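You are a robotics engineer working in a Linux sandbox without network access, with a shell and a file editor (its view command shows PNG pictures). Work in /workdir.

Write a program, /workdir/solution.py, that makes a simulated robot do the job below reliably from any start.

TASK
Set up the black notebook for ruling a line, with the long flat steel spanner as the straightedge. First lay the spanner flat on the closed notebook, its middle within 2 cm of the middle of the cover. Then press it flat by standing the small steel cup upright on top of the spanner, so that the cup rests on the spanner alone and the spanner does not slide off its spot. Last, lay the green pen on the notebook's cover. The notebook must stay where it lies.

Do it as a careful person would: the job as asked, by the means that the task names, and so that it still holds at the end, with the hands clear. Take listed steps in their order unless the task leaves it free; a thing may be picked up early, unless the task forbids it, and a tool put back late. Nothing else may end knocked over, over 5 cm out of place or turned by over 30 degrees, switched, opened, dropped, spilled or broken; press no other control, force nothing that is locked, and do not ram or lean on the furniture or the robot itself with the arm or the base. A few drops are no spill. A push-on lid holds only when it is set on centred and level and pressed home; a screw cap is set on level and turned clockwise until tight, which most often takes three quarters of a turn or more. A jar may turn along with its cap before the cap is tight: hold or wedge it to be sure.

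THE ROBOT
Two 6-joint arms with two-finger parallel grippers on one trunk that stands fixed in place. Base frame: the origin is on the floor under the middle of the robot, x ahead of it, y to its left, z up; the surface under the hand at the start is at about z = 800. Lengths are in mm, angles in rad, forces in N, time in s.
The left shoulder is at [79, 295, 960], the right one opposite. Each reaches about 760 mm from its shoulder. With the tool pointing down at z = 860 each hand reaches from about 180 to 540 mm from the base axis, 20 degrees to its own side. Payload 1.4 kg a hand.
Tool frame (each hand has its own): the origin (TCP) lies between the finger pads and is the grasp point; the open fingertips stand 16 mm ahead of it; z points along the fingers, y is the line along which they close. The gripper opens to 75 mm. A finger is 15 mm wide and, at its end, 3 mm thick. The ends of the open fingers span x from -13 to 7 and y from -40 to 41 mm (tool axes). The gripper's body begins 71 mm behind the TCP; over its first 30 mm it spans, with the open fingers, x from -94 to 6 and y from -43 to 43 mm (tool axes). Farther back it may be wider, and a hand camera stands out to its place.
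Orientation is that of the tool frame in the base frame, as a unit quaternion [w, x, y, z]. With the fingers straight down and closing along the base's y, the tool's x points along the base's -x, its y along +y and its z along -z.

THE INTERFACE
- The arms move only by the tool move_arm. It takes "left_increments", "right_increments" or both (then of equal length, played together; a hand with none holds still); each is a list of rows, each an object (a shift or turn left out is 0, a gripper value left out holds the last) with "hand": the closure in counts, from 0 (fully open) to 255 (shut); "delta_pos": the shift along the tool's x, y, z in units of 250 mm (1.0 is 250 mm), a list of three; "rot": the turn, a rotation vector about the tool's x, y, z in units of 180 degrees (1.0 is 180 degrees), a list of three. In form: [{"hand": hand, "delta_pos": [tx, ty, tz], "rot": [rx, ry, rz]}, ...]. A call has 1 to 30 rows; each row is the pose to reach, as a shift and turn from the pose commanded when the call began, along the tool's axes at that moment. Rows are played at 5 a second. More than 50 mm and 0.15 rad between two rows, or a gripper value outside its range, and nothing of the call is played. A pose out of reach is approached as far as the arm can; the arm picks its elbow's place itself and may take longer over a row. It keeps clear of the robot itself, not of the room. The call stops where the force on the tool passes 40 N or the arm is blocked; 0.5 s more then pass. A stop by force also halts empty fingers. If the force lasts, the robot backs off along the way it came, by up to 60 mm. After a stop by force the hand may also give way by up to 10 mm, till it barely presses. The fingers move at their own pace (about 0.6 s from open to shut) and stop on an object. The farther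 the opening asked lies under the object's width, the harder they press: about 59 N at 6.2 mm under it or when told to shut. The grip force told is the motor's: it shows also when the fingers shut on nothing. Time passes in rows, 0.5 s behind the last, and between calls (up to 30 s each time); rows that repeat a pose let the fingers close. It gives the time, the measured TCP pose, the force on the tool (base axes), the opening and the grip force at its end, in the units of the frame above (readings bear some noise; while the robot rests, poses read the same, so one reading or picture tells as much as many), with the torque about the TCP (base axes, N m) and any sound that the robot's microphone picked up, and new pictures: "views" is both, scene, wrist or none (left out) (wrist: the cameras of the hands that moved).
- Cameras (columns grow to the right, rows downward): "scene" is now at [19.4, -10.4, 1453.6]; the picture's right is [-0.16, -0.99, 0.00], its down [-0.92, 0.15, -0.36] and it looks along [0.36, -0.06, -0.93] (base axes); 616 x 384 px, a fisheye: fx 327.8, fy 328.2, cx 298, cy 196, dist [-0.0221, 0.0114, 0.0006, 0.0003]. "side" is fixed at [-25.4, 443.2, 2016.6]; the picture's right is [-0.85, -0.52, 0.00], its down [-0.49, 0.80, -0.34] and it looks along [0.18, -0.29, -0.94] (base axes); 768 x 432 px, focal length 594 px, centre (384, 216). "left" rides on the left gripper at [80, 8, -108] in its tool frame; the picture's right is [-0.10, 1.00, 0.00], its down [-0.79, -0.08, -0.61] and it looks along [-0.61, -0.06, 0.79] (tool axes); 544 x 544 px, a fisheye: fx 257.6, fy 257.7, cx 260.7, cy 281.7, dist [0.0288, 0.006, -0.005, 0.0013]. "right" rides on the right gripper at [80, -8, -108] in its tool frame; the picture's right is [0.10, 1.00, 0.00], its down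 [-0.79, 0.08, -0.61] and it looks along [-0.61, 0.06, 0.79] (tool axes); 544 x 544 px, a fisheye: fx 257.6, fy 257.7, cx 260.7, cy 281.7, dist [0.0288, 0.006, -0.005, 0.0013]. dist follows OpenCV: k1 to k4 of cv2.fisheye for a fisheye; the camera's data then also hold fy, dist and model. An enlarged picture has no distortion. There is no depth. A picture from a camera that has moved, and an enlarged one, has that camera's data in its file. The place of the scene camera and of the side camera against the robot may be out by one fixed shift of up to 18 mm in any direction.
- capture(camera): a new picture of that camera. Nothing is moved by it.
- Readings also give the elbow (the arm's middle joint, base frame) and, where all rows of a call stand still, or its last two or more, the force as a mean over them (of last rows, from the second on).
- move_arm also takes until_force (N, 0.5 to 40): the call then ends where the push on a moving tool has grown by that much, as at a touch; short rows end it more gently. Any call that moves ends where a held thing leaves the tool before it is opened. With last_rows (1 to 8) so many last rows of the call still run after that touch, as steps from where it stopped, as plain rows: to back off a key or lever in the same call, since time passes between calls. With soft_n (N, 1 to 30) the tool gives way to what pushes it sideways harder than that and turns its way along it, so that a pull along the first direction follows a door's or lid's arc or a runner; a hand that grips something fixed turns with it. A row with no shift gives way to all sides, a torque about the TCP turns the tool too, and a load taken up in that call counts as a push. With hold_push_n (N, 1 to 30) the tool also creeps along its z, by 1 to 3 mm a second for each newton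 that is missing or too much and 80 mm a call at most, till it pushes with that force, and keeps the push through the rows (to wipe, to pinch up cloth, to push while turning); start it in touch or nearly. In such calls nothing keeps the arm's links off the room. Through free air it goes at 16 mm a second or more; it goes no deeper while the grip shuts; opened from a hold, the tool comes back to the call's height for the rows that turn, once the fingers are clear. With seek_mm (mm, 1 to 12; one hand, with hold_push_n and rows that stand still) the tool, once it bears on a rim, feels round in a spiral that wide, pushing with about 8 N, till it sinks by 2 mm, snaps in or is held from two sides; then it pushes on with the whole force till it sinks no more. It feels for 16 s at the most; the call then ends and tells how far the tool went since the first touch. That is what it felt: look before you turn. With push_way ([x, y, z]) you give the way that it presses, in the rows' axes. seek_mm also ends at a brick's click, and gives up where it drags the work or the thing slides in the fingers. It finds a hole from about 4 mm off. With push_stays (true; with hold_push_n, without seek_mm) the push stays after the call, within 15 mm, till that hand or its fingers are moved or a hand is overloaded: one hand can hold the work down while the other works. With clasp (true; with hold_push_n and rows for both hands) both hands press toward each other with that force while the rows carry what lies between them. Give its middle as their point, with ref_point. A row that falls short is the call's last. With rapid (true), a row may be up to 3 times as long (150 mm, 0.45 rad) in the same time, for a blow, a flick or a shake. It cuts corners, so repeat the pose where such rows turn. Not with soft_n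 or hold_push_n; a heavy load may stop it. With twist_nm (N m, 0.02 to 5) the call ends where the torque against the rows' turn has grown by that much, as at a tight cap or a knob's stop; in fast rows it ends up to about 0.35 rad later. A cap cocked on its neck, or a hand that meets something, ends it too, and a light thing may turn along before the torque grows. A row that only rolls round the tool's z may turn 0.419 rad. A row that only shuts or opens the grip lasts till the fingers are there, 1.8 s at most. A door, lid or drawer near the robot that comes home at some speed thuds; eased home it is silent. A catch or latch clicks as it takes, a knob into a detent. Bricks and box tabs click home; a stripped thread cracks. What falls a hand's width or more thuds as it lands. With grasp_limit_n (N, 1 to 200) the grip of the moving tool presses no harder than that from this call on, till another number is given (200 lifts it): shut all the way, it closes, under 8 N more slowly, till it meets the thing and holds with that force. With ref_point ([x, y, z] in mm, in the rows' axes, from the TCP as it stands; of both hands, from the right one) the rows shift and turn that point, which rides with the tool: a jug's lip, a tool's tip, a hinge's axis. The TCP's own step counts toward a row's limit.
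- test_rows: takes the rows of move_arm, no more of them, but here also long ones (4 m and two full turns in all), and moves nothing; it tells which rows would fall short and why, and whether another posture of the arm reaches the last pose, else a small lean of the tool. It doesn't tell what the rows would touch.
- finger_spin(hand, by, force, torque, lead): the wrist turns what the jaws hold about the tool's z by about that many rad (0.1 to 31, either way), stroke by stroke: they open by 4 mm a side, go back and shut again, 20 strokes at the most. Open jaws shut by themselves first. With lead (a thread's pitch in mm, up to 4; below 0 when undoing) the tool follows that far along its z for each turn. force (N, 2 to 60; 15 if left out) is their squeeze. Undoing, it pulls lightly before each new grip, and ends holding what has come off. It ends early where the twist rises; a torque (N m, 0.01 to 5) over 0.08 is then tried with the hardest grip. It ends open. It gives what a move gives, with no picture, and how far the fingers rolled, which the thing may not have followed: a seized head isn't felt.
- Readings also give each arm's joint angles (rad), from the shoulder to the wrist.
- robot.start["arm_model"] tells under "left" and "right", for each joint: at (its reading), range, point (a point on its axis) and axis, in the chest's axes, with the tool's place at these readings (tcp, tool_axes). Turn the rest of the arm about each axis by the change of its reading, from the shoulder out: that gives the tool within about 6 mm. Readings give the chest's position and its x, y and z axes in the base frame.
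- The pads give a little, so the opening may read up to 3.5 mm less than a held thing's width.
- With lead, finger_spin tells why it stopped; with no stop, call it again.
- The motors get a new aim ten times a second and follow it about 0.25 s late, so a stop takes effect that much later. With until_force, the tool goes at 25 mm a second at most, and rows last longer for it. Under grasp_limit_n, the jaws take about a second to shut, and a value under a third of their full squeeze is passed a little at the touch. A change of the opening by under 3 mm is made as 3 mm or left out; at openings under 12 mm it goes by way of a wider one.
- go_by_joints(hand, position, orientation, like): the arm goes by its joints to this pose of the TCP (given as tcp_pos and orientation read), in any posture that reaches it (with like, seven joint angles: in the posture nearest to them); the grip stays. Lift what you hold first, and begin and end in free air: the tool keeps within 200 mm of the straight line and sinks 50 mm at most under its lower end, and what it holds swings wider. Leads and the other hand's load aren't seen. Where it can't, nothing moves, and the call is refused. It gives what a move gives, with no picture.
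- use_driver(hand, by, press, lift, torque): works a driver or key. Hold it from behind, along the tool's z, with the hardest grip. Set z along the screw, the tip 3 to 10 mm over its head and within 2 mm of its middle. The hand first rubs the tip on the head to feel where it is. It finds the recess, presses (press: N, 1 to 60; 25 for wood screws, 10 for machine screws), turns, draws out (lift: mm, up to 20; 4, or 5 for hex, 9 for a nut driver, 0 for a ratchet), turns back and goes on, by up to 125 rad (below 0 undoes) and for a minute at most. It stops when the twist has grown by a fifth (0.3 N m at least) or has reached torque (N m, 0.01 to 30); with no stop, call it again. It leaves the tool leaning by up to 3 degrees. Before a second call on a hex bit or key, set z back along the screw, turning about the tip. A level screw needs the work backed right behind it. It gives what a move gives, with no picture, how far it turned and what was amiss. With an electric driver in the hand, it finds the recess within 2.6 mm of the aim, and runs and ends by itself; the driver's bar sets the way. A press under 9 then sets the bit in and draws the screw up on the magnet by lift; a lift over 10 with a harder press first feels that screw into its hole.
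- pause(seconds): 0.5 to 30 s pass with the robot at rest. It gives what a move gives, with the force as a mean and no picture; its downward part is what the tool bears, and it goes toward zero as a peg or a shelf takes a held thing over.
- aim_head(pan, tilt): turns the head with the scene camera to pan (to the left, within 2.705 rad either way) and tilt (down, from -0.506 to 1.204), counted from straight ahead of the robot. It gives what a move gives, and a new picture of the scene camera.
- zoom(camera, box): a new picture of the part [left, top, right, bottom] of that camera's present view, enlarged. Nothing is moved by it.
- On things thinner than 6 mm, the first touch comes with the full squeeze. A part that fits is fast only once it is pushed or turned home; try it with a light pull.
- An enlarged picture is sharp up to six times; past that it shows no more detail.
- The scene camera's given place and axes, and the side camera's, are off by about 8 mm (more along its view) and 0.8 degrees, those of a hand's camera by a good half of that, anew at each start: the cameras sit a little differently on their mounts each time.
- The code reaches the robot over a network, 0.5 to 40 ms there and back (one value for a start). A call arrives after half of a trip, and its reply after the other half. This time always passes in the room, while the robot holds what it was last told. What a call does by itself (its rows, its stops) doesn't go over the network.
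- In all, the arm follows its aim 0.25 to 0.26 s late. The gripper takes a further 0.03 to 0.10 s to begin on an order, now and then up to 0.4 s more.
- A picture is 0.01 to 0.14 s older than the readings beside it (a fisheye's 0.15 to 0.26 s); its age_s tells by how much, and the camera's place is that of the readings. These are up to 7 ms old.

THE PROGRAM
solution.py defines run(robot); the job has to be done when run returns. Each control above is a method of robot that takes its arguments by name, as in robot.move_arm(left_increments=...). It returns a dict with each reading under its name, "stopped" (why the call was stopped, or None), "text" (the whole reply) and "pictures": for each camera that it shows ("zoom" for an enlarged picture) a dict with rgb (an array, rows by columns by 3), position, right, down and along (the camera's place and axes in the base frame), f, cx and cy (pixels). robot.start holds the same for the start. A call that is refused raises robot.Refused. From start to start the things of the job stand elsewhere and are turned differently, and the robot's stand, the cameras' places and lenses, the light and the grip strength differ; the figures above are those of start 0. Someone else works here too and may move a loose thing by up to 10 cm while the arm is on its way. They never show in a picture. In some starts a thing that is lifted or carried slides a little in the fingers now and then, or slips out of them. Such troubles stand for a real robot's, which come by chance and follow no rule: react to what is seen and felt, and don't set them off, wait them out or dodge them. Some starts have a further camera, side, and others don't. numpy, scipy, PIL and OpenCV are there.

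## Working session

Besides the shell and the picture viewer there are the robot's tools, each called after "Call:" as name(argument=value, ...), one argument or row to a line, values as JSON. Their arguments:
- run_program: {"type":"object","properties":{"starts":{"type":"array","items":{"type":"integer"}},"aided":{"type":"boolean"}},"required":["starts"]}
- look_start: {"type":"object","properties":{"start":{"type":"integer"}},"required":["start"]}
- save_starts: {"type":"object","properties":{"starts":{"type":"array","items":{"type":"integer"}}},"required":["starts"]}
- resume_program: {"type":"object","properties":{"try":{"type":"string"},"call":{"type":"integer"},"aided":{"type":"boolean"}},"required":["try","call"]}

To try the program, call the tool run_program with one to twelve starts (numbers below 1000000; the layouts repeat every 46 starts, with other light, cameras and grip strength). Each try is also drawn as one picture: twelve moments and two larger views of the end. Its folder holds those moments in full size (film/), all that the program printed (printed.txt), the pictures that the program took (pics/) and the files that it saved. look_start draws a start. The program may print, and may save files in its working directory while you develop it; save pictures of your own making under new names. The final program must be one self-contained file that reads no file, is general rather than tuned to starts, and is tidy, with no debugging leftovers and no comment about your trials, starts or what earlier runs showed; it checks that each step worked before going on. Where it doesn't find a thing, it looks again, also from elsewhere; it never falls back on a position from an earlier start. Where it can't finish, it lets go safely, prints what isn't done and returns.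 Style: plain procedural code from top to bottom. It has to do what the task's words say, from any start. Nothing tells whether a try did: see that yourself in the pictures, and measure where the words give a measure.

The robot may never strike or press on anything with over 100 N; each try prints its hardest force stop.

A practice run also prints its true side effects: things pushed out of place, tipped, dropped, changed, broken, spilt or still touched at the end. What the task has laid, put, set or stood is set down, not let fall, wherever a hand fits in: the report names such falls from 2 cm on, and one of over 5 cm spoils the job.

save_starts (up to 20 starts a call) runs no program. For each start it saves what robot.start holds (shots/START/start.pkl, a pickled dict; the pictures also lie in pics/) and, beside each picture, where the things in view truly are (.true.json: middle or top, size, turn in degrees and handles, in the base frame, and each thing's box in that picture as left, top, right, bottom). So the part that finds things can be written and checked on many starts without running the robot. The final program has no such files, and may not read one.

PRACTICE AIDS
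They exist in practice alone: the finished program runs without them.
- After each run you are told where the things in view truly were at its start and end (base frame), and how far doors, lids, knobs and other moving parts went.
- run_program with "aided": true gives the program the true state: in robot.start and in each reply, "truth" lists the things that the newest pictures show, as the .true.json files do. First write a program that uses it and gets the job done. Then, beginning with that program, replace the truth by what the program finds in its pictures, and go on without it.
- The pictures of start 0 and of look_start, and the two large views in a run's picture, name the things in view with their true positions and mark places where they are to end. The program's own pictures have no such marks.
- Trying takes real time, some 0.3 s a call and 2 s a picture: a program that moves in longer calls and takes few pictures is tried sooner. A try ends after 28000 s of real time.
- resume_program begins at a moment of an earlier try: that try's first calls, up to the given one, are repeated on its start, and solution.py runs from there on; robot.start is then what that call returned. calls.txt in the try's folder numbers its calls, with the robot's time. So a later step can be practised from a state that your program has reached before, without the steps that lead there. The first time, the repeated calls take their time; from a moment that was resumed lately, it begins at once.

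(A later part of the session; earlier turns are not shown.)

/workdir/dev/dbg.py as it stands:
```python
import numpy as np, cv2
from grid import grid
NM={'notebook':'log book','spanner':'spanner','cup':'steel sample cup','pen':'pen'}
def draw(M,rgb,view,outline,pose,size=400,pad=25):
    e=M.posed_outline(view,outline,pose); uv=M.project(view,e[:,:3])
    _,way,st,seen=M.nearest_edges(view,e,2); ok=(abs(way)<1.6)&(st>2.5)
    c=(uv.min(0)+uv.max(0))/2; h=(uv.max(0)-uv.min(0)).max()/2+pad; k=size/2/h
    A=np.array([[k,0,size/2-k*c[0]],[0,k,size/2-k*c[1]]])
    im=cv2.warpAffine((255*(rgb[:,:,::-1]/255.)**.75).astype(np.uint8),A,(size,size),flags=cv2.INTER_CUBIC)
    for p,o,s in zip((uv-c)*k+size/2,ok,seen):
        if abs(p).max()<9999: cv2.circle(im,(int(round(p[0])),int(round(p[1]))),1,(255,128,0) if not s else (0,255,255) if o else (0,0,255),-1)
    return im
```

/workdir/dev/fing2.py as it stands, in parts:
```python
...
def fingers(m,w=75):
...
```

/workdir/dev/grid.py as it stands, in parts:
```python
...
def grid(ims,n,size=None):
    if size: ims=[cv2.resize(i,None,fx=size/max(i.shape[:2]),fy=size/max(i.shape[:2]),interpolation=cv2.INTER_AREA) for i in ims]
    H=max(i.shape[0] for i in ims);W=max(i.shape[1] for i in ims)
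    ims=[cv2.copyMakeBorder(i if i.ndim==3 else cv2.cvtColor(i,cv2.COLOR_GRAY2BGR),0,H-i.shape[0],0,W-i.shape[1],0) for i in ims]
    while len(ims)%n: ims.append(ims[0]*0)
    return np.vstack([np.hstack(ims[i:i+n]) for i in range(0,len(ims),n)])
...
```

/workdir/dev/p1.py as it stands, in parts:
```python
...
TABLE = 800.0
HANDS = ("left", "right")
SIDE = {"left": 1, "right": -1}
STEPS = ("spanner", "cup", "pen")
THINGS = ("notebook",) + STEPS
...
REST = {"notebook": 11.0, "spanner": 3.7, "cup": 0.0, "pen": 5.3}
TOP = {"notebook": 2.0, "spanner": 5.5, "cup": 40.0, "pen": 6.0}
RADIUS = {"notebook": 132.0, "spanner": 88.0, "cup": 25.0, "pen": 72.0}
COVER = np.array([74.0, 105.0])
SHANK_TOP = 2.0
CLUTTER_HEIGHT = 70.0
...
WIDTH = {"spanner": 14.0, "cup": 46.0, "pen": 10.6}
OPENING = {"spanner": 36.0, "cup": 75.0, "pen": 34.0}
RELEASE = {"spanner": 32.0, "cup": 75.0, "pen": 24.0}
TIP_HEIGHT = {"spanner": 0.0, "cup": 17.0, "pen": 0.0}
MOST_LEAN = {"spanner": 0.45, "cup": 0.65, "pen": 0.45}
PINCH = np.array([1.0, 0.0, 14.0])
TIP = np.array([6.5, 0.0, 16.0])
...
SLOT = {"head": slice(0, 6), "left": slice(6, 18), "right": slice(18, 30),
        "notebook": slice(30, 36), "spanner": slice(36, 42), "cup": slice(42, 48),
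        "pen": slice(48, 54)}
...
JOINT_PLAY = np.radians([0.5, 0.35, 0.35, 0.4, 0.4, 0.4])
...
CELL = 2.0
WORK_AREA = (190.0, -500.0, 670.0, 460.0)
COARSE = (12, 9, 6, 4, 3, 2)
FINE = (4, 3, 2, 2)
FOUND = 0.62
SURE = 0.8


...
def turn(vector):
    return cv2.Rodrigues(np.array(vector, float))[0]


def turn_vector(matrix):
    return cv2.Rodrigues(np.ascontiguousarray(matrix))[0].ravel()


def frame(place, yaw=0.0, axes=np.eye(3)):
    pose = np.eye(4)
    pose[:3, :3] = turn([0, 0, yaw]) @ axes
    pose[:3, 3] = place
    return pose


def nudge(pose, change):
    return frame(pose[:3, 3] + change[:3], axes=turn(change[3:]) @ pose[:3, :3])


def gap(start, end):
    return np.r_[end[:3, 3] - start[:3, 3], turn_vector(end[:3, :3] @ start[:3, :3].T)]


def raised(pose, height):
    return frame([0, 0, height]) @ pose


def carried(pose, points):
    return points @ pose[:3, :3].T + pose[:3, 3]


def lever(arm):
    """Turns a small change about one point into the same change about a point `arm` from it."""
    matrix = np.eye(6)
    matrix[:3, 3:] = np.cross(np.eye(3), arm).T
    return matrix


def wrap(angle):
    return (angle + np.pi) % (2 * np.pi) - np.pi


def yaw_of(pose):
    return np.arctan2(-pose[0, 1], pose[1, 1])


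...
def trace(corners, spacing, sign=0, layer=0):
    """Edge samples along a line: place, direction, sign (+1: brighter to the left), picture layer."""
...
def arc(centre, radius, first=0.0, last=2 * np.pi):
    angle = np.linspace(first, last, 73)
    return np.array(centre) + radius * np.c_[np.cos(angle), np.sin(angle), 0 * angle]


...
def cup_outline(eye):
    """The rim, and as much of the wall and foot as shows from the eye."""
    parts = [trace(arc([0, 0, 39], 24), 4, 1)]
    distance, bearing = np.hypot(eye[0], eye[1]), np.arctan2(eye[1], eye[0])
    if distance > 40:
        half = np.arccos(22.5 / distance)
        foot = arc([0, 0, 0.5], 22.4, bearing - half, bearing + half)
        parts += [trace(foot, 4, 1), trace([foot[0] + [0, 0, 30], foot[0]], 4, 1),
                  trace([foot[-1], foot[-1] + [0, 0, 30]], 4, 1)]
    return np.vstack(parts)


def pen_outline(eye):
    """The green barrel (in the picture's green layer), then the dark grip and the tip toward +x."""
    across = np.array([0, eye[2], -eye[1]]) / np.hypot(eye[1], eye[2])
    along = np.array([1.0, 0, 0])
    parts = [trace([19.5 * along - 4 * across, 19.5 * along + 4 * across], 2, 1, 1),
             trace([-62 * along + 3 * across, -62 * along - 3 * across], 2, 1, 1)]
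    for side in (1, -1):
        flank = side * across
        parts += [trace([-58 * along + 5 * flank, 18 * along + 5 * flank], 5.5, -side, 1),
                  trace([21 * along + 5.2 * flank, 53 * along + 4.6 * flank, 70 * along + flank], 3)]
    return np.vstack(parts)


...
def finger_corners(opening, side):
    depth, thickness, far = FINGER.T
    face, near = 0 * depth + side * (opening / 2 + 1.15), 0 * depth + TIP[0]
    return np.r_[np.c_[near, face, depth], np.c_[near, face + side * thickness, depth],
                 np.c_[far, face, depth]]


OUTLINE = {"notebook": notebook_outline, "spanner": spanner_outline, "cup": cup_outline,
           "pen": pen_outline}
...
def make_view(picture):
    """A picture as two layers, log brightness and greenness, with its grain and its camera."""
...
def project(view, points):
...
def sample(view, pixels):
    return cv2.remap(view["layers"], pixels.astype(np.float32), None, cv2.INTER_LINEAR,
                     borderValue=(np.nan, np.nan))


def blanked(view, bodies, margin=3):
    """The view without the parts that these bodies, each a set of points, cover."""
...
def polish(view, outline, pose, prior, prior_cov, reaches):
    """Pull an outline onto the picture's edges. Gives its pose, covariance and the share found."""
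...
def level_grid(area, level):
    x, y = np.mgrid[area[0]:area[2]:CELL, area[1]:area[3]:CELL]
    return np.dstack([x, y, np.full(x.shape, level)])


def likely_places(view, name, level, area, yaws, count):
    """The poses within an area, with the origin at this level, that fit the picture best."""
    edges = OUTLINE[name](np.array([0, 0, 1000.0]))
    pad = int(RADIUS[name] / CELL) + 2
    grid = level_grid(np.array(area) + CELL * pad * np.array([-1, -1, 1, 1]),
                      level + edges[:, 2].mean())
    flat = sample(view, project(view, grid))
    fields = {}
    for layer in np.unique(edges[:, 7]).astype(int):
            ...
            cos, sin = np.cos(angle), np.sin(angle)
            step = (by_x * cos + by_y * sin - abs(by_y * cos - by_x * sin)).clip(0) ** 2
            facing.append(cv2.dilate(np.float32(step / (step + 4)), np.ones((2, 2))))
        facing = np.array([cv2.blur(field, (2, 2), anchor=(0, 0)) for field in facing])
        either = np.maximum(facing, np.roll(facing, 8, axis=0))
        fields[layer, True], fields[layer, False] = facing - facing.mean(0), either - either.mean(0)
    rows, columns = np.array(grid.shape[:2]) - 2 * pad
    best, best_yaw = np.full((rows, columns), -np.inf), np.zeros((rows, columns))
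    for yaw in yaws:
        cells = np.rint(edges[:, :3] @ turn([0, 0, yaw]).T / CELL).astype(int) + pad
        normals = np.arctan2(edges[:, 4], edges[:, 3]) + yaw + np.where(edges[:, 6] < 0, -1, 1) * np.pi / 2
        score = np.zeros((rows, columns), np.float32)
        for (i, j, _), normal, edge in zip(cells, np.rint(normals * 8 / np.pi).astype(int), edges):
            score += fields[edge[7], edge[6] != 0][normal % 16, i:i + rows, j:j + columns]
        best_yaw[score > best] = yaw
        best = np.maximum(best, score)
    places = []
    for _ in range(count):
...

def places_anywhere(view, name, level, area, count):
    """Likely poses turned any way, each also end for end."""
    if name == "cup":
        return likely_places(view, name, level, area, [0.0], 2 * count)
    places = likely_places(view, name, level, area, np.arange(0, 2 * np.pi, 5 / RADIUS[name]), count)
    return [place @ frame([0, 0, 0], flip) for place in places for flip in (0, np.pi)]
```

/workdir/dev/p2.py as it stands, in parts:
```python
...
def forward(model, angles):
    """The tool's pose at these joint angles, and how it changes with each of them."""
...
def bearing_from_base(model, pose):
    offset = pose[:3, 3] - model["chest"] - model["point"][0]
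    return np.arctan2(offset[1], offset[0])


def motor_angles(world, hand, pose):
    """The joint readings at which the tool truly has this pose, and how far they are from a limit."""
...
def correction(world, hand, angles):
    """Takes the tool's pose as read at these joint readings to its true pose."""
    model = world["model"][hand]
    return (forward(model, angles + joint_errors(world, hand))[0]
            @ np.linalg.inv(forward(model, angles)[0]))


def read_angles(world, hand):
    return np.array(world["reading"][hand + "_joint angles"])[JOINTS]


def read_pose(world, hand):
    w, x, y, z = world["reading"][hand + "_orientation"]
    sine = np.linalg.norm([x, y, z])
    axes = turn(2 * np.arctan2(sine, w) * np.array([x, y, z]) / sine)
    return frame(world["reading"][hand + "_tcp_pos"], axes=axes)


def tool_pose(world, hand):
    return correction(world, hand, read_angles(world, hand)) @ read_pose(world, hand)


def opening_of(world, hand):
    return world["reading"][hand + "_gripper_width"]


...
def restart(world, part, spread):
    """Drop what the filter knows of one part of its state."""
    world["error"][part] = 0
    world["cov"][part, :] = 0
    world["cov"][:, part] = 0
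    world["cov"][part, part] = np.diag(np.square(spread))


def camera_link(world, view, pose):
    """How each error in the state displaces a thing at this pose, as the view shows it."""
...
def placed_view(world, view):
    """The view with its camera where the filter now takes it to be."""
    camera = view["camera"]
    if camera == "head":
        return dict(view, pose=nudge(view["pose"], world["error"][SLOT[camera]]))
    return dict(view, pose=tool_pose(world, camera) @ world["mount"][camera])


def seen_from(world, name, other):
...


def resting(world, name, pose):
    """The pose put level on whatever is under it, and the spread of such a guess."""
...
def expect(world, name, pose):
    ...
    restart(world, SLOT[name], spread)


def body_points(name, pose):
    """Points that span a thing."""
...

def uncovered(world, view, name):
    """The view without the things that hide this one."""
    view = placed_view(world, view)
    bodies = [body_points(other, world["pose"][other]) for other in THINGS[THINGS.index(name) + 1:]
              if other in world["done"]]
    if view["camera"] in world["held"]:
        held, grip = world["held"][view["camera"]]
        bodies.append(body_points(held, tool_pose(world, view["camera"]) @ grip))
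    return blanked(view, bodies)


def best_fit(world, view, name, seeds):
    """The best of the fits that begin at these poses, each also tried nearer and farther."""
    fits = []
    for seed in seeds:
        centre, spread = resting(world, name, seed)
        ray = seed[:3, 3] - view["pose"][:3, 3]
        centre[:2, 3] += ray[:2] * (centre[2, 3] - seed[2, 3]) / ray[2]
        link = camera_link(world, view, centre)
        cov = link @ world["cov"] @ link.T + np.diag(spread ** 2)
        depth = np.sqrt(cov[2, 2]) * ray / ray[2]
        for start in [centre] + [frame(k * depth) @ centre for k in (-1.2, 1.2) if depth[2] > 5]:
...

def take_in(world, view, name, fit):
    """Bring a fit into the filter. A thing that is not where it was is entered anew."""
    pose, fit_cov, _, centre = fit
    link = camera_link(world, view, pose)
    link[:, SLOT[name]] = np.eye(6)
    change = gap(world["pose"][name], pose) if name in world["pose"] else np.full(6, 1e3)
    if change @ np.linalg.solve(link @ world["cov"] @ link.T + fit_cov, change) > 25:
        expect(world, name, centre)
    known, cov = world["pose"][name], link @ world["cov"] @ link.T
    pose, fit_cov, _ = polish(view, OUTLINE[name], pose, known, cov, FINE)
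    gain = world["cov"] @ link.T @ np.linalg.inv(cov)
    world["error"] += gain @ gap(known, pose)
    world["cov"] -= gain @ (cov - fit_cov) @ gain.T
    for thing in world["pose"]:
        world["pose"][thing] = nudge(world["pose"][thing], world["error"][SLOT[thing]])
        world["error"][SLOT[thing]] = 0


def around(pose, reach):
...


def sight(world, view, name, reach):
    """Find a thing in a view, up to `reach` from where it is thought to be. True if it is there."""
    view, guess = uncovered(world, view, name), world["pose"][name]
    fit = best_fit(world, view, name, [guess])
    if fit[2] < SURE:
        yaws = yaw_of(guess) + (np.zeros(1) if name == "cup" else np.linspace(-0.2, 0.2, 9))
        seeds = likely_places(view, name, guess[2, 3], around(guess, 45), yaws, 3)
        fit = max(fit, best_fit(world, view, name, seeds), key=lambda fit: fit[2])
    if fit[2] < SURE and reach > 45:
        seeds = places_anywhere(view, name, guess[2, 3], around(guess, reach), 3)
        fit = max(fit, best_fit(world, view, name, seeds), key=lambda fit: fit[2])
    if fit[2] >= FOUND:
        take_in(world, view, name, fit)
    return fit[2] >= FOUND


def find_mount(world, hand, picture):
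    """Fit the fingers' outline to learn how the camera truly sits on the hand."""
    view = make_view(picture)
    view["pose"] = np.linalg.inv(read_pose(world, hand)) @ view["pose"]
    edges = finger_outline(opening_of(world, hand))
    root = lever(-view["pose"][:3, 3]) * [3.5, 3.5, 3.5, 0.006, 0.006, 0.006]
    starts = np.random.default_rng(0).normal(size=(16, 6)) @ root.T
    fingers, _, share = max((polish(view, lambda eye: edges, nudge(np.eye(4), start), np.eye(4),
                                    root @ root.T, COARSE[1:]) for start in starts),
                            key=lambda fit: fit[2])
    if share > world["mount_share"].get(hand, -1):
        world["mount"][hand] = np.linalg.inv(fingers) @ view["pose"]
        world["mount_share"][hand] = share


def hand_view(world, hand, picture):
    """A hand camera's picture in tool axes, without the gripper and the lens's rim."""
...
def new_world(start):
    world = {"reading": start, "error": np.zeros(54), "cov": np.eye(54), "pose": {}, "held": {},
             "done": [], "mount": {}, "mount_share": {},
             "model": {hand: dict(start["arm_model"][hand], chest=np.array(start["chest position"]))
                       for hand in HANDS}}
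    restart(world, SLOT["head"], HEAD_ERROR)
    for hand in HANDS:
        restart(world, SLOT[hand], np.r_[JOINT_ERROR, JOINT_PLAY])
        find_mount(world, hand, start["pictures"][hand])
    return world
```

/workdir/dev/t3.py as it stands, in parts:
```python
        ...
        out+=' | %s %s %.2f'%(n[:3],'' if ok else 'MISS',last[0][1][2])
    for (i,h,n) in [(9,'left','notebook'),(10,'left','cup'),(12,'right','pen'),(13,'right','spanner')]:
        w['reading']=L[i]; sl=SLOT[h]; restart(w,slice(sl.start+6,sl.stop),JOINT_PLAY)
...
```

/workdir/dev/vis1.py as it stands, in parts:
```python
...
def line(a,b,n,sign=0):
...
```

```bash
cd /workdir/dev && python - <<'EOF'
s=open('p1.py').read()
s=s.replace('''FOUND = 0.62
SURE = 0.8
''','''FOUND = {"notebook": 0.55, "spanner": 0.74, "cup": 0.62, "pen": 0.74}
SURE = 0.82
''')
s=s.replace('''RELEASE = {"spanner": 32.0, "cup": 75.0, "pen": 24.0}''','''RELEASE = {"spanner": 34.0, "cup": 75.0, "pen": 27.0}''')
s=s.replace('''    parts = [trace(arc([0, 0, 39], 24), 4, 1)]
''','''    parts = [trace(arc([0, 0, 39], 24), 4, 1), trace(arc([0, 0, 39], 21.5), 10, -1)]
''')
s=s.replace('''    parts = [trace([19.5 * along - 4 * across, 19.5 * along + 4 * across], 2, 1, 1),
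             trace([-62 * along + 3 * across, -62 * along - 3 * across], 2, 1, 1)]
''','''    parts = [trace([x * along - 3.5 * across, x * along + 3.5 * across], 2, sign, 1)
             for x, sign in [(-62, -1), (19.5, 1)]]
''')
open('p1.py','w').write(s)
s=open('p2.py').read()
a=s.index('def uncovered'); b=s.index('def take_in')
s=s[:a]+'''def uncovered(world, view, name):
    """The view, placed, without the things that may hide this one."""
    bodies = [body_points(other, pose) for other, pose in world["pose"].items()
              if name != "cup" and other not in (name, "notebook")]
    if view["camera"] in world["held"]:
        held, grip = world["held"][view["camera"]]
        bodies.append(body_points(held, tool_pose(world, view["camera"]) @ grip))
    return blanked(placed_view(world, view), bodies)


def fit_from(world, view, name, seed):
    """Fit a thing from this seed, free to lie anywhere near it. Also gives its resting pose."""
    centre, spread = resting(world, name, seed)
    ray = seed[:3, 3] - view["pose"][:3, 3]
    centre[:2, 3] += ray[:2] * (centre[2, 3] - seed[2, 3]) / ray[2]
    link = camera_link(world, view, centre)
    cov = link @ world["cov"] @ link.T + np.diag(spread ** 2)
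    return *polish(view, OUTLINE[name], seed, centre, cov, COARSE), centre


'''+s[b:]
a=s.index('def sight'); b=s.index('def find_mount')
s=s[:a]+'''def sight(world, view, name, reach):
    """Find a thing in a view, up to `reach` from where it is thought to be. True if it is there."""
    view, guess = uncovered(world, view, name), world["pose"][name]
    expected = best = fit_from(world, view, name, guess)
    for shift in (0, 13, -13, 26, -26, 39) if reach else ():
        seeds = places_anywhere(view, name, guess[2, 3] + shift, around(guess, reach), 2)
        best = max([best] + [fit_from(world, view, name, seed) for seed in seeds],
                   key=lambda fit: fit[2] + 0.04 * (fit is expected))
        if best[2] >= SURE:
            break
    if best[2] < (FOUND[name] if reach else SURE):
        return False
    take_in(world, view, name, best)
    return True


'''+s[b:]
s=s.replace('''    starts = np.random.default_rng(0).normal(size=(16, 6)) @ root.T
''','''    starts = np.mgrid[-8:9:4, -8:9:4, -4:5:8].reshape(3, -1).T @ view["pose"][:3, :3].T
''')
s=s.replace('''    fingers, _, share = max((polish(view, lambda eye: edges, nudge(np.eye(4), start), np.eye(4),
                                    root @ root.T, COARSE[1:]) for start in starts),
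                            key=lambda fit: fit[2])
''','''    fingers, _, share = max((polish(view, lambda eye: edges, frame(start), np.eye(4), root @ root.T,
                                    COARSE[2:]) for start in starts), key=lambda fit: fit[2])
''')
s=s.replace('''"done": [], "mount": {}, "mount_share": {},''','''"done": [], "mount": {}, "mount_share": {}, "looked_at": {},''')
s=s.replace('''        find_mount(world, hand, start["pictures"][hand])
''','''        find_mount(world, hand, start["pictures"][hand])
        world["looked_at"][hand] = read_angles(world, hand)
''')
open('p2.py','w').write(s)
EOF
cat > p3.py <<'EOF'


def find_grip(world, view):
    """Fit the held thing, which may have slid or swung between the fingers. True if it is there."""
    name, grip = world["held"][view["camera"]]
    root = (lever(grip[:3, 3] - PINCH) @ linalg.block_diag(grip[:3, :3], grip[:3, :3])
            * [6, 1.0, 2.5, 0.02, 0.08, 0.02])
    fits = [polish(view, OUTLINE[name], grip, grip, root @ root.T, COARSE[2:])]
    for slide, sink, swing in np.mgrid[-2:3, -1:1, -2:3:2].reshape(3, -1).T:
        start = nudge(grip, root @ [slide, 0, 2 * sink, 0, swing, 0])
        fits.append(polish(view, OUTLINE[name], start, grip, root @ root.T, COARSE[1:]))
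    pose, _, share = max(fits, key=lambda fit: fit[2] + 0.04 * (fit is fits[0]))
    if share >= GRIPPED:
        world["held"][view["camera"]] = name, pose
    return share >= GRIPPED


# ---------------------------------------------------------------- room to move

def cells_of(points):
    return np.rint((points[..., :2] - WORK_AREA[:2]) / CELL).astype(np.int32)


def value_at(grid, points):
    cells = np.clip(cells_of(points), 0, np.array(grid.shape) - 1)
    return grid[cells[..., 0], cells[..., 1]]


def map_table(world, view):
    """Mark where the table is bare, and where something stands that is no part of the job."""
    view = placed_view(world, view)
    pixels = project(view, level_grid(WORK_AREA, TABLE))
    flat = cv2.GaussianBlur(sample(view, pixels), (0, 0), 1.0)
    rough = ~(np.sqrt(np.square(np.gradient(flat, axis=(0, 1))).sum(axis=(0, 3))) < 0.045)
    bodies = [body_points(name, pose) for name, pose in world["pose"].items()]
    known = np.isnan(sample(blanked(view, bodies, 5), pixels)[..., 0]) & np.isfinite(flat[..., 0])
    patches, _ = ndimage.label(~ndimage.binary_dilation(rough | known, iterations=2))
    beside = patches[ndimage.binary_dilation(known, iterations=6) & (patches > 0)]
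    world["bare"] = patches == np.bincount(beside, minlength=1).argmax()
    front = np.argmax(world["bare"].mean(axis=1) > 0.15)
    clutter = ndimage.binary_closing(rough & ~known, iterations=4)
    clutter = ndimage.binary_opening(ndimage.binary_fill_holes(clutter), iterations=5)
    clutter[:front + 10] = False
    world["clutter"] = clutter


def height_map(world, without=None):
    heights = np.where(world["clutter"], TABLE + CLUTTER_HEIGHT, TABLE)
    for name, pose in world["pose"].items():
        if name != without:
            hull = cv2.convexHull(cells_of(body_points(name, pose))[:, ::-1].copy())
            top = cv2.fillConvexPoly(np.zeros_like(heights), hull, pose[2, 3] + TOP[name])
            heights = np.maximum(heights, top)
    return ndimage.maximum_filter(heights, 7)


def hand_points(world, hand, opening):
    """Points on the fingers, the gripper's body and the camera, in tool axes."""
    body = np.mgrid[-94:7:20, -43:44:21.5, -71:-70].reshape(3, -1).T
    camera = world["mount"][hand][:3, 3] + np.mgrid[-20:21:20, -20:21:20, 15:16].reshape(3, -1).T
    return np.r_[finger_corners(opening, 1), finger_corners(opening, -1), body, camera]


def headroom(heights, points):
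    return (points[..., 2] - value_at(heights, points)).min()


def height_doubt(world, hand, pose):
    slope = np.tile(forward(world["model"][hand], motor_angles(world, hand, pose)[0])[1][2], 2)
    return np.sqrt(slope @ world["cov"][SLOT[hand], SLOT[hand]] @ slope)


# ---------------------------------------------------------------- planning

def hand_on(name, seat, lean):
    """The tool's pose when it holds a thing that lies at `seat`, heading along the seat's x."""
    axes = turn([0, -lean, 0]) @ np.diag([-1.0, 1.0, -1.0])
    place = -axes @ PINCH
    place[2] = TIP_HEIGHT[name] - REST[name] - (axes @ TIP)[2]
    return frame(seat[:3, 3], yaw_of(seat)) @ frame(place, axes=axes)


def grasp_seats(name):
    """The ways to take a thing, in its own frame."""
    return [frame([0, 0, 0], yaw) for yaw in np.arange(0, 2 * np.pi, np.pi / (9 if name == "cup" else 1))]


def home_seats(name):
    """The thing that this one goes on, and the seats for it in that thing's frame."""
    if name == "cup":
        return "spanner", [frame([0, 0, SHANK_TOP], yaw) for yaw in (0, np.pi)]
    spots = [(-8, 0)] if name == "spanner" else [(52, -25), (52, 25)]
    return "notebook", [frame([*spot, REST[name]], yaw)
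                        for spot in spots for yaw in (np.pi / 2, -np.pi / 2)]


def seat_cost(world, hand, name, heights, seat, lean):
    """How awkward a seat is for a hand; infinite if it is out of reach."""
    pose = hand_on(name, seat, lean)
    margin = min(motor_angles(world, hand, raised(pose, height))[1] for height in (0, 60))
    if margin < 0.06:
        return np.inf
    points = carried(pose, hand_points(world, hand, RELEASE[name]))
    room = headroom(heights, points[points[:, 2] > TABLE + 25])
    return max(0, 0.35 - margin) + np.clip((6 - room) / 20, 0, 1)


def cheapest_move(world, hand, name, heights, sources, targets):
    """The least awkward way for one hand between two sets of seats: cost, lean, source, target."""
    best = (np.inf, 0, 0, 0)
    for lean in np.arange(0.15, MOST_LEAN[name] + 0.01, 0.1):
        if lean < best[0]:
            costs = [[seat_cost(world, hand, name, heights, seat, lean) for seat in seats]
                     for seats in (sources, targets)]
            best = min(best, (lean + sum(map(min, costs)), lean, *map(np.argmin, costs)))
    return best


def free_seats(world, name, count):
    """Seats on the bare table that are handy for both arms, the handiest first."""
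    room = ndimage.distance_transform_edt(np.pad(world["bare"], 1))[1:-1, 1:-1] * CELL
    ranked = []
    for x, y, yaw in np.mgrid[240:560:20, -200:160:20, -1.2:1.3:0.4].reshape(3, -1).T:
        seat = frame([x, y, TABLE + REST[name]], yaw)
        ends = value_at(room, carried(seat, np.outer(np.linspace(-1, 1, 9), [RADIUS[name], 0, 0])))
        clear = min(ends.min(), ends[4] - 12)
        if clear > 16:
            reach = max(np.linalg.norm(seat[:2, 3] - model["point"][0][:2])
                        for model in world["model"].values())
            ranked.append((max(reach, 460) + 25 * abs(yaw) - 3 * min(clear, 45), x, y, yaw))
    return [frame([x, y, TABLE + REST[name]], yaw) for _, x, y, yaw in sorted(ranked)[:count]]


def plan_move(world, name, aside=False):
    """The next move of a thing: to its home, or to a free spot where the other hand can take it.

    Gives the hand, its lean, the seat at the thing, and the seat to go to with the thing under it.
    """
    heights = height_map(world, without=name)
    grasps = grasp_seats(name)
    sources = [world["pose"][name] @ seat for seat in grasps]
    base, homes = home_seats(name)
    targets = [world["pose"][base] @ seat for seat in homes]
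    plans = []
    for hand in () if aside else HANDS:
        cost, lean, source, target = cheapest_move(world, hand, name, heights, sources, targets)
        plans.append((cost, hand, lean, grasps[source], homes[target], base))
    for spot in free_seats(world, name, 40):
        if plans and min(plan[0] for plan in plans) < 1.0:
            break
        for hand, other in (HANDS, HANDS[::-1]):
            onward = 0 if aside else cheapest_move(world, other, name, heights, [spot], targets)[0]
            if onward < np.inf:
                cost, lean, source, _ = cheapest_move(world, hand, name, heights, sources, [spot])
                plans.append((0.5 + max(cost, onward), hand, lean, grasps[source], spot, None))
    cost, *plan = min(plans, key=lambda plan: plan[0], default=[np.inf])
    if cost == np.inf:
        raise RuntimeError(f"no hand can take the {name} where it has to go")
    return plan


# ---------------------------------------------------------------- moving

def play(robot, world, hand, poses, opening=None, **options):
    """One call that leads the tool through these poses, given as they would read."""
    now, rows = read_pose(world, hand), []
    for pose in poses:
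        step = np.linalg.solve(now, pose)
        rows.append({"delta_pos": (step[:3, 3] / 250).tolist(),
                     "rot": (turn_vector(step[:3, :3]) / np.pi).tolist()})
        if opening is not None:
            rows[-1]["hand"] = round(255 * (1 - opening / 75))
    reply = world["reading"] = robot.move_arm(**{hand + "_increments": rows}, **options)
    if hand in world["held"] and opening_of(world, hand) < WIDTH[world["held"][hand][0]] - 6:
        raise RuntimeError(f"the {world['held'].pop(hand)[0]} slipped out of the fingers")
    if reply["stopped"]:
        raise RuntimeError(f"the {hand} arm was stopped: {reply['stopped']}")
    return reply


def set_fingers(robot, world, hand, opening, **options):
    play(robot, world, hand, [read_pose(world, hand)] * 2, opening, **options)


def way_between(world, hand, start, end, pace):
    """Poses along a straight line, turning the way that keeps the wrist inside its range."""
    bearings = [bearing_from_base(world["model"][hand], pose) for pose in (start, end)]
    spin = np.diff([bearing + wrap(yaw_of(pose) - bearing)
                    for bearing, pose in zip(bearings, (start, end))])[0]
    lean = turn_vector(turn([0, 0, -spin]) @ end[:3, :3] @ start[:3, :3].T)
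    shift = end[:3, 3] - start[:3, 3]
    count = 1 + int(max(np.linalg.norm(shift) / pace,
                        np.hypot(spin, np.linalg.norm(lean)) / (pace / 300)))
    return [frame(start[:3, 3] + part * shift, part * spin, turn(part * lean) @ start[:3, :3])
            for part in np.arange(1, count + 1) / count]


def go(robot, world, hand, goal, tolerance=5.0):
    """Take the tool straight to a true pose, making up for what friction leaves."""
    end = np.linalg.solve(correction(world, hand, motor_angles(world, hand, goal)[0]), goal)
    for _ in range(4):
        way = way_between(world, hand, read_pose(world, hand), end, 20 if hand in world["held"] else 32)
        for first in range(0, len(way), 24):
            play(robot, world, hand, way[first:first + 24])
        miss = gap(read_pose(world, hand), end)
        if np.linalg.norm(miss * [1, 1, 0.6, 100, 100, 100]) < tolerance:
            break


def travel(robot, world, hand, goal, tolerance=5.0):
    """Go to a pose, no higher on the way than is needed to clear what stands there."""
    start = tool_pose(world, hand)
    if np.linalg.norm(gap(start, goal)[:2]) > 15:
        points = hand_points(world, hand, opening_of(world, hand))
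        if hand in world["held"]:
            points = np.r_[points, body_points(*world["held"][hand])]
        heights = height_map(world)
        level = 15 + 2 * height_doubt(world, hand, goal) + max(
            pose[2, 3] - headroom(heights, carried(pose, points))
            for pose in way_between(world, hand, start, goal, 10))
        for pose in (start, goal):
            if pose[2, 3] < level - 4:
                go(robot, world, hand, raised(pose, level - pose[2, 3]), 6)
    go(robot, world, hand, goal, tolerance)


def lower(robot, world, hand, goal, floor):
    """Sink in small steps, steering for `goal`, to `floor` above it. True if a touch came first.

    A touch shows as the tool lagging ever more behind its steps; that push is taken off again.
    """
    lag = 0.0
    for _ in range(60):
        before = tool_pose(world, hand)
        height = before[2, 3] - goal[2, 3]
        if height < floor + 1.5:
            return False
        near = height < 8 and lag > 1.5
        step = gap(before, goal) * (0 if near else 0.7)
        step[2] = -3.0
        shift_tool(robot, world, hand, step)
        lag = max(0, lag + 2.6 - (before[2, 3] - tool_pose(world, hand)[2, 3]))
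        if lag > (6.5 if near else 16):
            shift_tool(robot, world, hand, np.r_[0, 0, lag, 0, 0, 0])
            return True
    raise RuntimeError(f"the {hand} arm does not come down")


def shift_tool(robot, world, hand, change):
    tool = tool_pose(world, hand)
    play(robot, world, hand, [read_pose(world, hand) @ np.linalg.solve(tool, nudge(tool, change))])


def rise(robot, world, hand, pose, height):
    """Go straight up from a pose, slowly at first so that the fingers keep their line."""
    for _ in range(12):
        step = gap(tool_pose(world, hand), pose)
        if step[2] < -14:
            break
        shift_tool(robot, world, hand, np.r_[0.7 * step[:2], 6, 0.7 * step[3:]])
    go(robot, world, hand, raised(pose, height))


def park(robot, world, hand):
    """Take a hand out to its side, clear of the work and of the head camera's view."""
    goal = frame([250, 480 * SIDE[hand], 1000], 0.3 * SIDE[hand], np.diag([-1.0, 1.0, -1.0]))
    if np.linalg.norm(gap(tool_pose(world, hand), goal)[:3]) > 60:
        (travel if "clutter" in world else go)(robot, world, hand, goal, 25)


# ---------------------------------------------------------------- looking

def hand_picture(robot, world, hand):
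    """A view from a hand at rest. The farther its joints have gone, the less is known of them."""
    picture = play(robot, world, hand, [read_pose(world, hand)], views="wrist")["pictures"][hand]
    if hand not in world["held"] and world["mount_share"][hand] < SURE:
        find_mount(world, hand, picture)
    lasting = slice(SLOT[hand].start, SLOT[hand].start + 6)
    gone = np.linalg.norm(read_angles(world, hand) - world["looked_at"][hand])
    world["cov"][lasting, lasting] += np.eye(6) * 0.008 ** 2 * gone
    world["looked_at"][hand] = read_angles(world, hand)
    restart(world, slice(lasting.stop, SLOT[hand].stop), JOINT_PLAY)
    return hand_view(world, hand, picture)


def look(robot, world, hand, name):
    """Find one thing with a hand's camera, along with what the hand holds and what else is near."""
    view = hand_picture(robot, world, hand)
    if hand in world["held"] and not find_grip(world, view):
        raise RuntimeError(f"the {world['held'][hand][0]} is not seen between the fingers")
    if name is not None and not sight(world, view, name, 130):
        raise RuntimeError(f"the {name} is not seen from the {hand} hand")
    for other, pose in list(world["pose"].items()):
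        if other != name and np.linalg.norm(gap(tool_pose(world, hand), pose)[:3]) < 300:
            sight(world, view, other, 0)


def enlarged(robot, world, points):
    """An enlarged view from the head that takes in these points."""
    pixels = project(placed_view(world, world["head_view"]), points)
    size = np.array(world["head_view"]["layers"].shape[1::-1])
    low = np.clip(pixels.min(axis=0), 0, size - 40)
    box = np.r_[low, np.clip(pixels.max(axis=0), low + 40, size)].astype(int).tolist()
    return dict(make_view(robot.zoom(camera="scene", box=box)["pictures"]["zoom"]), camera="head")


def search(world, view, name, closer_view):
    """Look for a thing where it was last seen, then wherever a view shows something like it."""
    if name in world["pose"] and sight(world, closer_view(world["pose"][name]), name, 40):
        return True
    for guess in likely_places(uncovered(world, view, name), name, TABLE + REST[name], WORK_AREA, 3):
        expect(world, name, guess)
        if sight(world, closer_view(guess), name, 40):
            return True
    del world["pose"][name]
    return False


def survey(robot, world):
    """With the hands parked, find all things from the head; seek the missing ones with the hands."""
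    def close_up(pose):
        return enlarged(robot, world, arc(pose[:3, 3], max(RADIUS[name], 70) + 45))

    for hand in HANDS:
        park(robot, world, hand)
    if "head_view" not in world:
        picture = robot.aim_head(pan=0.0, tilt=1.05)["pictures"]["scene"]
        world["head_view"] = dict(make_view(picture), camera="head")
    view = enlarged(robot, world, level_grid(WORK_AREA, TABLE)[::20, ::20].reshape(-1, 3))
    for name in ("notebook", "cup", "spanner", "pen"):
        search(world, view, name, close_up)
    map_table(world, view)
    for hand in HANDS:
        missing = [name for name in THINGS if name not in world["pose"]]
        if missing:
            travel(robot, world, hand, hand_on("pen", frame([400, 120 * SIDE[hand], 950]), 0.3))
            view = hand_picture(robot, world, hand)
            for name in missing:
                search(world, view, name, lambda pose: view)
            park(robot, world, hand)


# ---------------------------------------------------------------- picking up and setting down

def hover(robot, world, hand, base, goal, height):
    """Hold the tool over goal(), following the thing `base` till it shows in the same place twice."""
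    for _ in range(5):
        if motor_angles(world, hand, goal())[1] < -0.05:
            raise RuntimeError(f"the {hand} arm does not reach far enough")
        travel(robot, world, hand, raised(goal(), height), 3)
        look(robot, world, hand, base)
        miss = gap(tool_pose(world, hand), raised(goal(), height))
        if np.linalg.norm(miss * [1, 1, 0.5, 80, 80, 80]) < 6:
            return
    raise RuntimeError(f"the {hand} hand does not come to rest over its goal")


def pick_up(robot, world, hand, name, seat, lean):
    def goal():
        return hand_on(name, world["pose"][name] @ seat, lean)

    planned = goal()
    bearing = bearing_from_base(world["model"][hand], planned)
    set_fingers(robot, world, hand, 75)
    travel(robot, world, hand, frame([-45 * np.cos(bearing), -45 * np.sin(bearing), 125]) @ planned, 10)
    look(robot, world, hand, name)
    set_fingers(robot, world, hand, OPENING[name])
    hover(robot, world, hand, name, goal, 42 if name == "cup" else 26)
    if np.linalg.norm(gap(planned, goal())[:2]) > 40:
        raise RuntimeError(f"the {name} has been moved")
    lower(robot, world, hand, goal(), 0 if name == "cup" else -15)
    look(robot, world, hand, name)
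    miss = goal()[:3, :3].T @ gap(tool_pose(world, hand), goal())[:3]
    if (abs(miss) > [10, 8, 9]).any():
        raise RuntimeError(f"the {name} is not between the fingers")
    set_fingers(robot, world, hand, 0, grasp_limit_n=GRIP_FORCE)
    play(robot, world, hand, [read_pose(world, hand)] * 3)
    if abs(opening_of(world, hand) - WIDTH[name]) > 5.5:
        raise RuntimeError(f"the fingers did not close on the {name}")

    tool, pose = tool_pose(world, hand), world["pose"].pop(name)
    world["taken_from"] = pose @ seat
    grip = np.linalg.solve(tool, pose @ seat if name == "cup" else pose)
    across, up = np.array([0, np.sign(grip[1, 1]), 0]), grip[:3, 2] * [1, 0, 1]
    up /= np.linalg.norm(up)
    world["held"][hand] = name, frame(grip[:3, 3] * [1, 0, 1], axes=np.c_[np.cross(across, up), across, up])
    rise(robot, world, hand, tool, 25)
    look(robot, world, hand, None)


def set_down(robot, world, hand, seat, base):
    """Set the held thing on a seat, given in the frame of the thing `base`, or on the table."""
    name = world["held"][hand][0]

    def goal():
        place, grip = world["pose"].get(base, np.eye(4)) @ seat, world["held"][hand][1]
        return frame(place[:3, 3], yaw_of(place) + np.pi * (grip[1, 1] < 0)) @ np.linalg.inv(grip)

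    hover(robot, world, hand, base, goal, 26 + (0 if base else 2 * height_doubt(world, hand, goal())))
    for _ in range(4):
        for floor in (14, 6) if base == "spanner" else ():
            lower(robot, world, hand, goal(), floor)
            look(robot, world, hand, base)
        touched = lower(robot, world, hand, goal(), -25)
        look(robot, world, hand, base)
        pose = tool_pose(world, hand) @ world["held"][hand][1]
        miss = np.linalg.solve(world["pose"].get(base, np.eye(4)) @ seat, pose[:, 3])
        if touched and (abs(miss[:3]) < ([10, 2, 6] if base == "spanner" else [8, 6, 12] if base else 30)).all():
            break
        rise(robot, world, hand, tool_pose(world, hand), 26)
    else:
        raise RuntimeError(f"the {name} does not come to rest on its spot")
    release(robot, world, hand)


def release(robot, world, hand):
    name, grip = world["held"].pop(hand)
    tool = tool_pose(world, hand)
    set_fingers(robot, world, hand, opening_of(world, hand) + 7)
    set_fingers(robot, world, hand, RELEASE[name])
    expect(world, name, tool @ grip)
    rise(robot, world, hand, tool, 55)


def get_clear(robot, world, hand):
    """After a mishap: put back what the hand holds, open it and lift it off the work."""
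    try:
        if hand in world["held"]:
            set_down(robot, world, hand, world["taken_from"], None)
    except (RuntimeError, robot.Refused) as trouble:
        print(trouble)
    try:
        if hand in world["held"]:
            lower(robot, world, hand, frame([0, 0, -150]) @ tool_pose(world, hand), 0)
            release(robot, world, hand)
        elif tool_pose(world, hand)[2, 3] < TABLE + 90:
            set_fingers(robot, world, hand, min(75, max(opening_of(world, hand) + 14, 30)))
            rise(robot, world, hand, tool_pose(world, hand), 55)
    except (RuntimeError, robot.Refused) as trouble:
        print(trouble)


# ---------------------------------------------------------------- the job

def in_place(world, name):
    base = home_seats(name)[0]
    if name not in world["pose"] or base not in world["pose"]:
        return False
    pose = seen_from(world, name, base)
    tilt = np.arccos(min(world["pose"][name][2, 2], 1))
    if name == "cup":
        return abs(pose[0, 3]) < 35 and abs(pose[1, 3]) < 7 and tilt < 0.1
    ends = carried(pose, np.outer([-1, 1], [RADIUS[name] - 10, 0, 0]))[:, :2]
    return (abs(ends) < COVER).all() and (name == "pen" or np.linalg.norm(pose[:2, 3]) < 17)


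def run(robot):
    world = new_world(robot.start)
    for attempt in range(ATTEMPTS + 1):
        try:
            survey(robot, world)
            while not all(in_place(world, name) for name in world["done"]):
                print(f"the {world['done'].pop()} has to be done again")
            if len(world["done"]) == len(STEPS) or attempt == ATTEMPTS:
                break
            name = STEPS[len(world["done"])]
            if name not in world["pose"] or "notebook" not in world["pose"]:
                raise RuntimeError(f"the {name} or the notebook is not found")
            in_the_way = name == "spanner" and in_place(world, "cup")
            name = "cup" if in_the_way else name
            hand, lean, grasp, seat, base = plan_move(world, name, aside=in_the_way)
            pick_up(robot, world, hand, name, grasp, lean)
            set_down(robot, world, hand, seat, base)
            if base:
                world["done"].append(name)
        except (RuntimeError, robot.Refused) as trouble:
            print(trouble)
            for hand in HANDS:
                get_clear(robot, world, hand)
    left_over = STEPS[len(world["done"]):]
    print("Not put in place: " + ", ".join(left_over) if left_over else "The job is done.")
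EOF
python - <<'EOF'
s=open('/workdir/dev/p1.py').read()
s=s.replace('SURE = 0.82\n','SURE = 0.82\nGRIPPED = 0.55\nATTEMPTS = 14\n').replace('PINCH = np','GRIP_FORCE = 40\nPINCH = np')
a=s.index('def likely_places'); 
s=s.replace('def likely_places(view, name, level, area, yaws, count):','def likely_places(view, name, level, area, count):')
s=s.replace('    for yaw in yaws:\n','    for yaw in [0.0] if name == "cup" else np.arange(0, 2 * np.pi, 5 / RADIUS[name]):\n')
s=s[:s.index('\n\ndef places_anywhere')]
open('/workdir/dev/p1.py','w').write(s)
s=open('/workdir/dev/p2.py').read()
s=s.replace('''        seeds = places_anywhere(view, name, guess[2, 3] + shift, around(guess, reach), 2)
''','''        seeds = likely_places(view, name, guess[2, 3] + shift, around(guess, reach), 2)
        seeds += [seed @ frame([0, 0, 0], np.pi) for seed in seeds if name != "cup"]
''')
open('/workdir/dev/p2.py','w').write(s)
EOF
cat p1.py p2.py p3.py > main.py; rm p1.py p2.py p3.py
sed -i 's/places_anywhere/likely_places/; s/for n in (.cup.,.notebook.,/for n in ("notebook","cup",/' t3.py
python - <<'EOF'
s=open('/workdir/dev/t3.py').read()
s=s.replace("    for (i,h,n) in","""    map_table(w,wide); im=cv2.remap(L[4]['pictures']['zoom']['rgb'][:,:,::-1].copy(),project(placed_view(w,wide),level_grid(WORK_AREA,TABLE)).astype(np.float32),None,1)
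    im[w['bare'],1]+=40; im[w['clutter'],2]=200; t1=time.time()
    for n in STEPS:
        try:
            h,lean,g,seat,base=plan_move(w,n); out+=' [%s %.2f %s]'%(h[0],lean,base and base[:3])
            if not base:
                a,b=cells_of(carried(seat,np.array([[-RADIUS[n],0,0],[RADIUS[n],0,0]])))[:,::-1]; cv2.line(im,tuple(map(int,a)),tuple(map(int,b)),(255,255,0) if n=='pen' else (255,0,255),2)
        except RuntimeError as e: out+=' [none]'
    out+=' %.1fs'%(time.time()-t1); maps.append(im[::-1,::-1])
    for (i,h,n) in""").replace("ims=[]","ims=[];maps=[]")+"cv2.imwrite('g2.png',grid(maps,3))\n"
open('/workdir/dev/t3.py','w').write(s)
EOF
python t3.py | grep -v '^   '
```

```text
12 m 0.94 0.98 | not  0.86 | cup  0.97 | spa  0.93 | pen  0.96 [r 0.15 None] [r 0.25 spa] [r 0.15 None] 1.8s || not 0.97 || cup 0.83 || pen 0.90 || spa 0.96 4.2
17 m 0.77 0.88 | not  0.92 | cup  0.97 | spa  0.95 | pen  0.84 [l 0.35 not] [l 0.45 spa] [r 0.15 None] 1.7s || not 0.91 || cup 0.97 || pen 0.84 || spa 0.91 4.1
2 m 0.90 1.00 | not  0.86 | cup  0.94 | spa  0.98 | pen  0.91 [r 0.15 not] [r 0.25 spa] [r 0.15 not] 1.2s || not 0.95 || cup 0.96 || pen 1.00 || spa 0.97 3.6
21 m 0.91 0.98 | not  0.75 | cup  0.89 | spa  0.91 | pen  0.91 [l 0.45 not] [l 0.55 spa] [r 0.15 None] 2.0s || not 0.69 || cup 0.93 || pen 0.84 || spa 0.99 5.7
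25 m 0.86 1.00 | not  0.92 | cup  0.93 | spa  0.98 | pen  1.00 [l 0.15 not] [l 0.15 spa] [r 0.15 None] 0.7s || not 0.98 || cup 0.99 || pen 0.96 || spa 0.98 3.0
28 m 0.94 0.97 | not  0.69 | cup  0.87 | spa  0.90 | pen  0.99 [r 0.15 None] [r 0.35 spa] [none] 11.8s || not 0.90 || cup 0.72 || pen 0.97 || spa 1.00 14.8
32 m 0.85 0.92 | not  0.83 | cup  0.95 | spa  0.96 | pen  1.00 [l 0.45 not] [l 0.55 spa] [r 0.15 None] 2.0s || not 0.80 || cup 0.86 || pen 0.97 || spa 0.98 5.3
35 m 0.89 0.86 | not  0.80 | cup  0.95 | spa  0.94 | pen  1.00 [l 0.25 not] [r 0.25 spa] [r 0.35 not] 0.6s || not 0.82 || cup 0.97 || pen 0.94 || spa 0.92 3.6
39 m 0.80 0.97 | not  0.97 | cup  0.92 | spa  0.89 | pen  0.99 [r 0.25 None] [r 0.55 spa] [r 0.15 None] 2.2s || not 0.95 || cup 1.00 || pen 0.99 || spa 0.99 4.5
44 m 0.76 1.00 | not  0.87 | cup  0.86 | spa  0.92 | pen  0.97 [r 0.25 None] [r 0.55 spa] [r 0.15 None] 2.3s || not 0.92 || cup MISS || pen 1.00 || spa 0.98 4.8
5 m 0.97 0.86 | not  0.94 | cup  0.92 | spa  0.99 | pen  1.00 [l 0.15 not] [l 0.15 spa] [l 0.45 not] 0.6s || not 0.76 || cup 0.82 || pen 1.00 || spa 0.95 4.0
8 m 0.98 0.88 | not  0.98 | cup  0.96 | spa  0.89 | pen  0.88 [r 0.15 None] [r 0.25 spa] [r 0.15 None] 1.8s || not 0.95 || cup 0.87 || pen 1.00 || spa 0.98 4.4
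```

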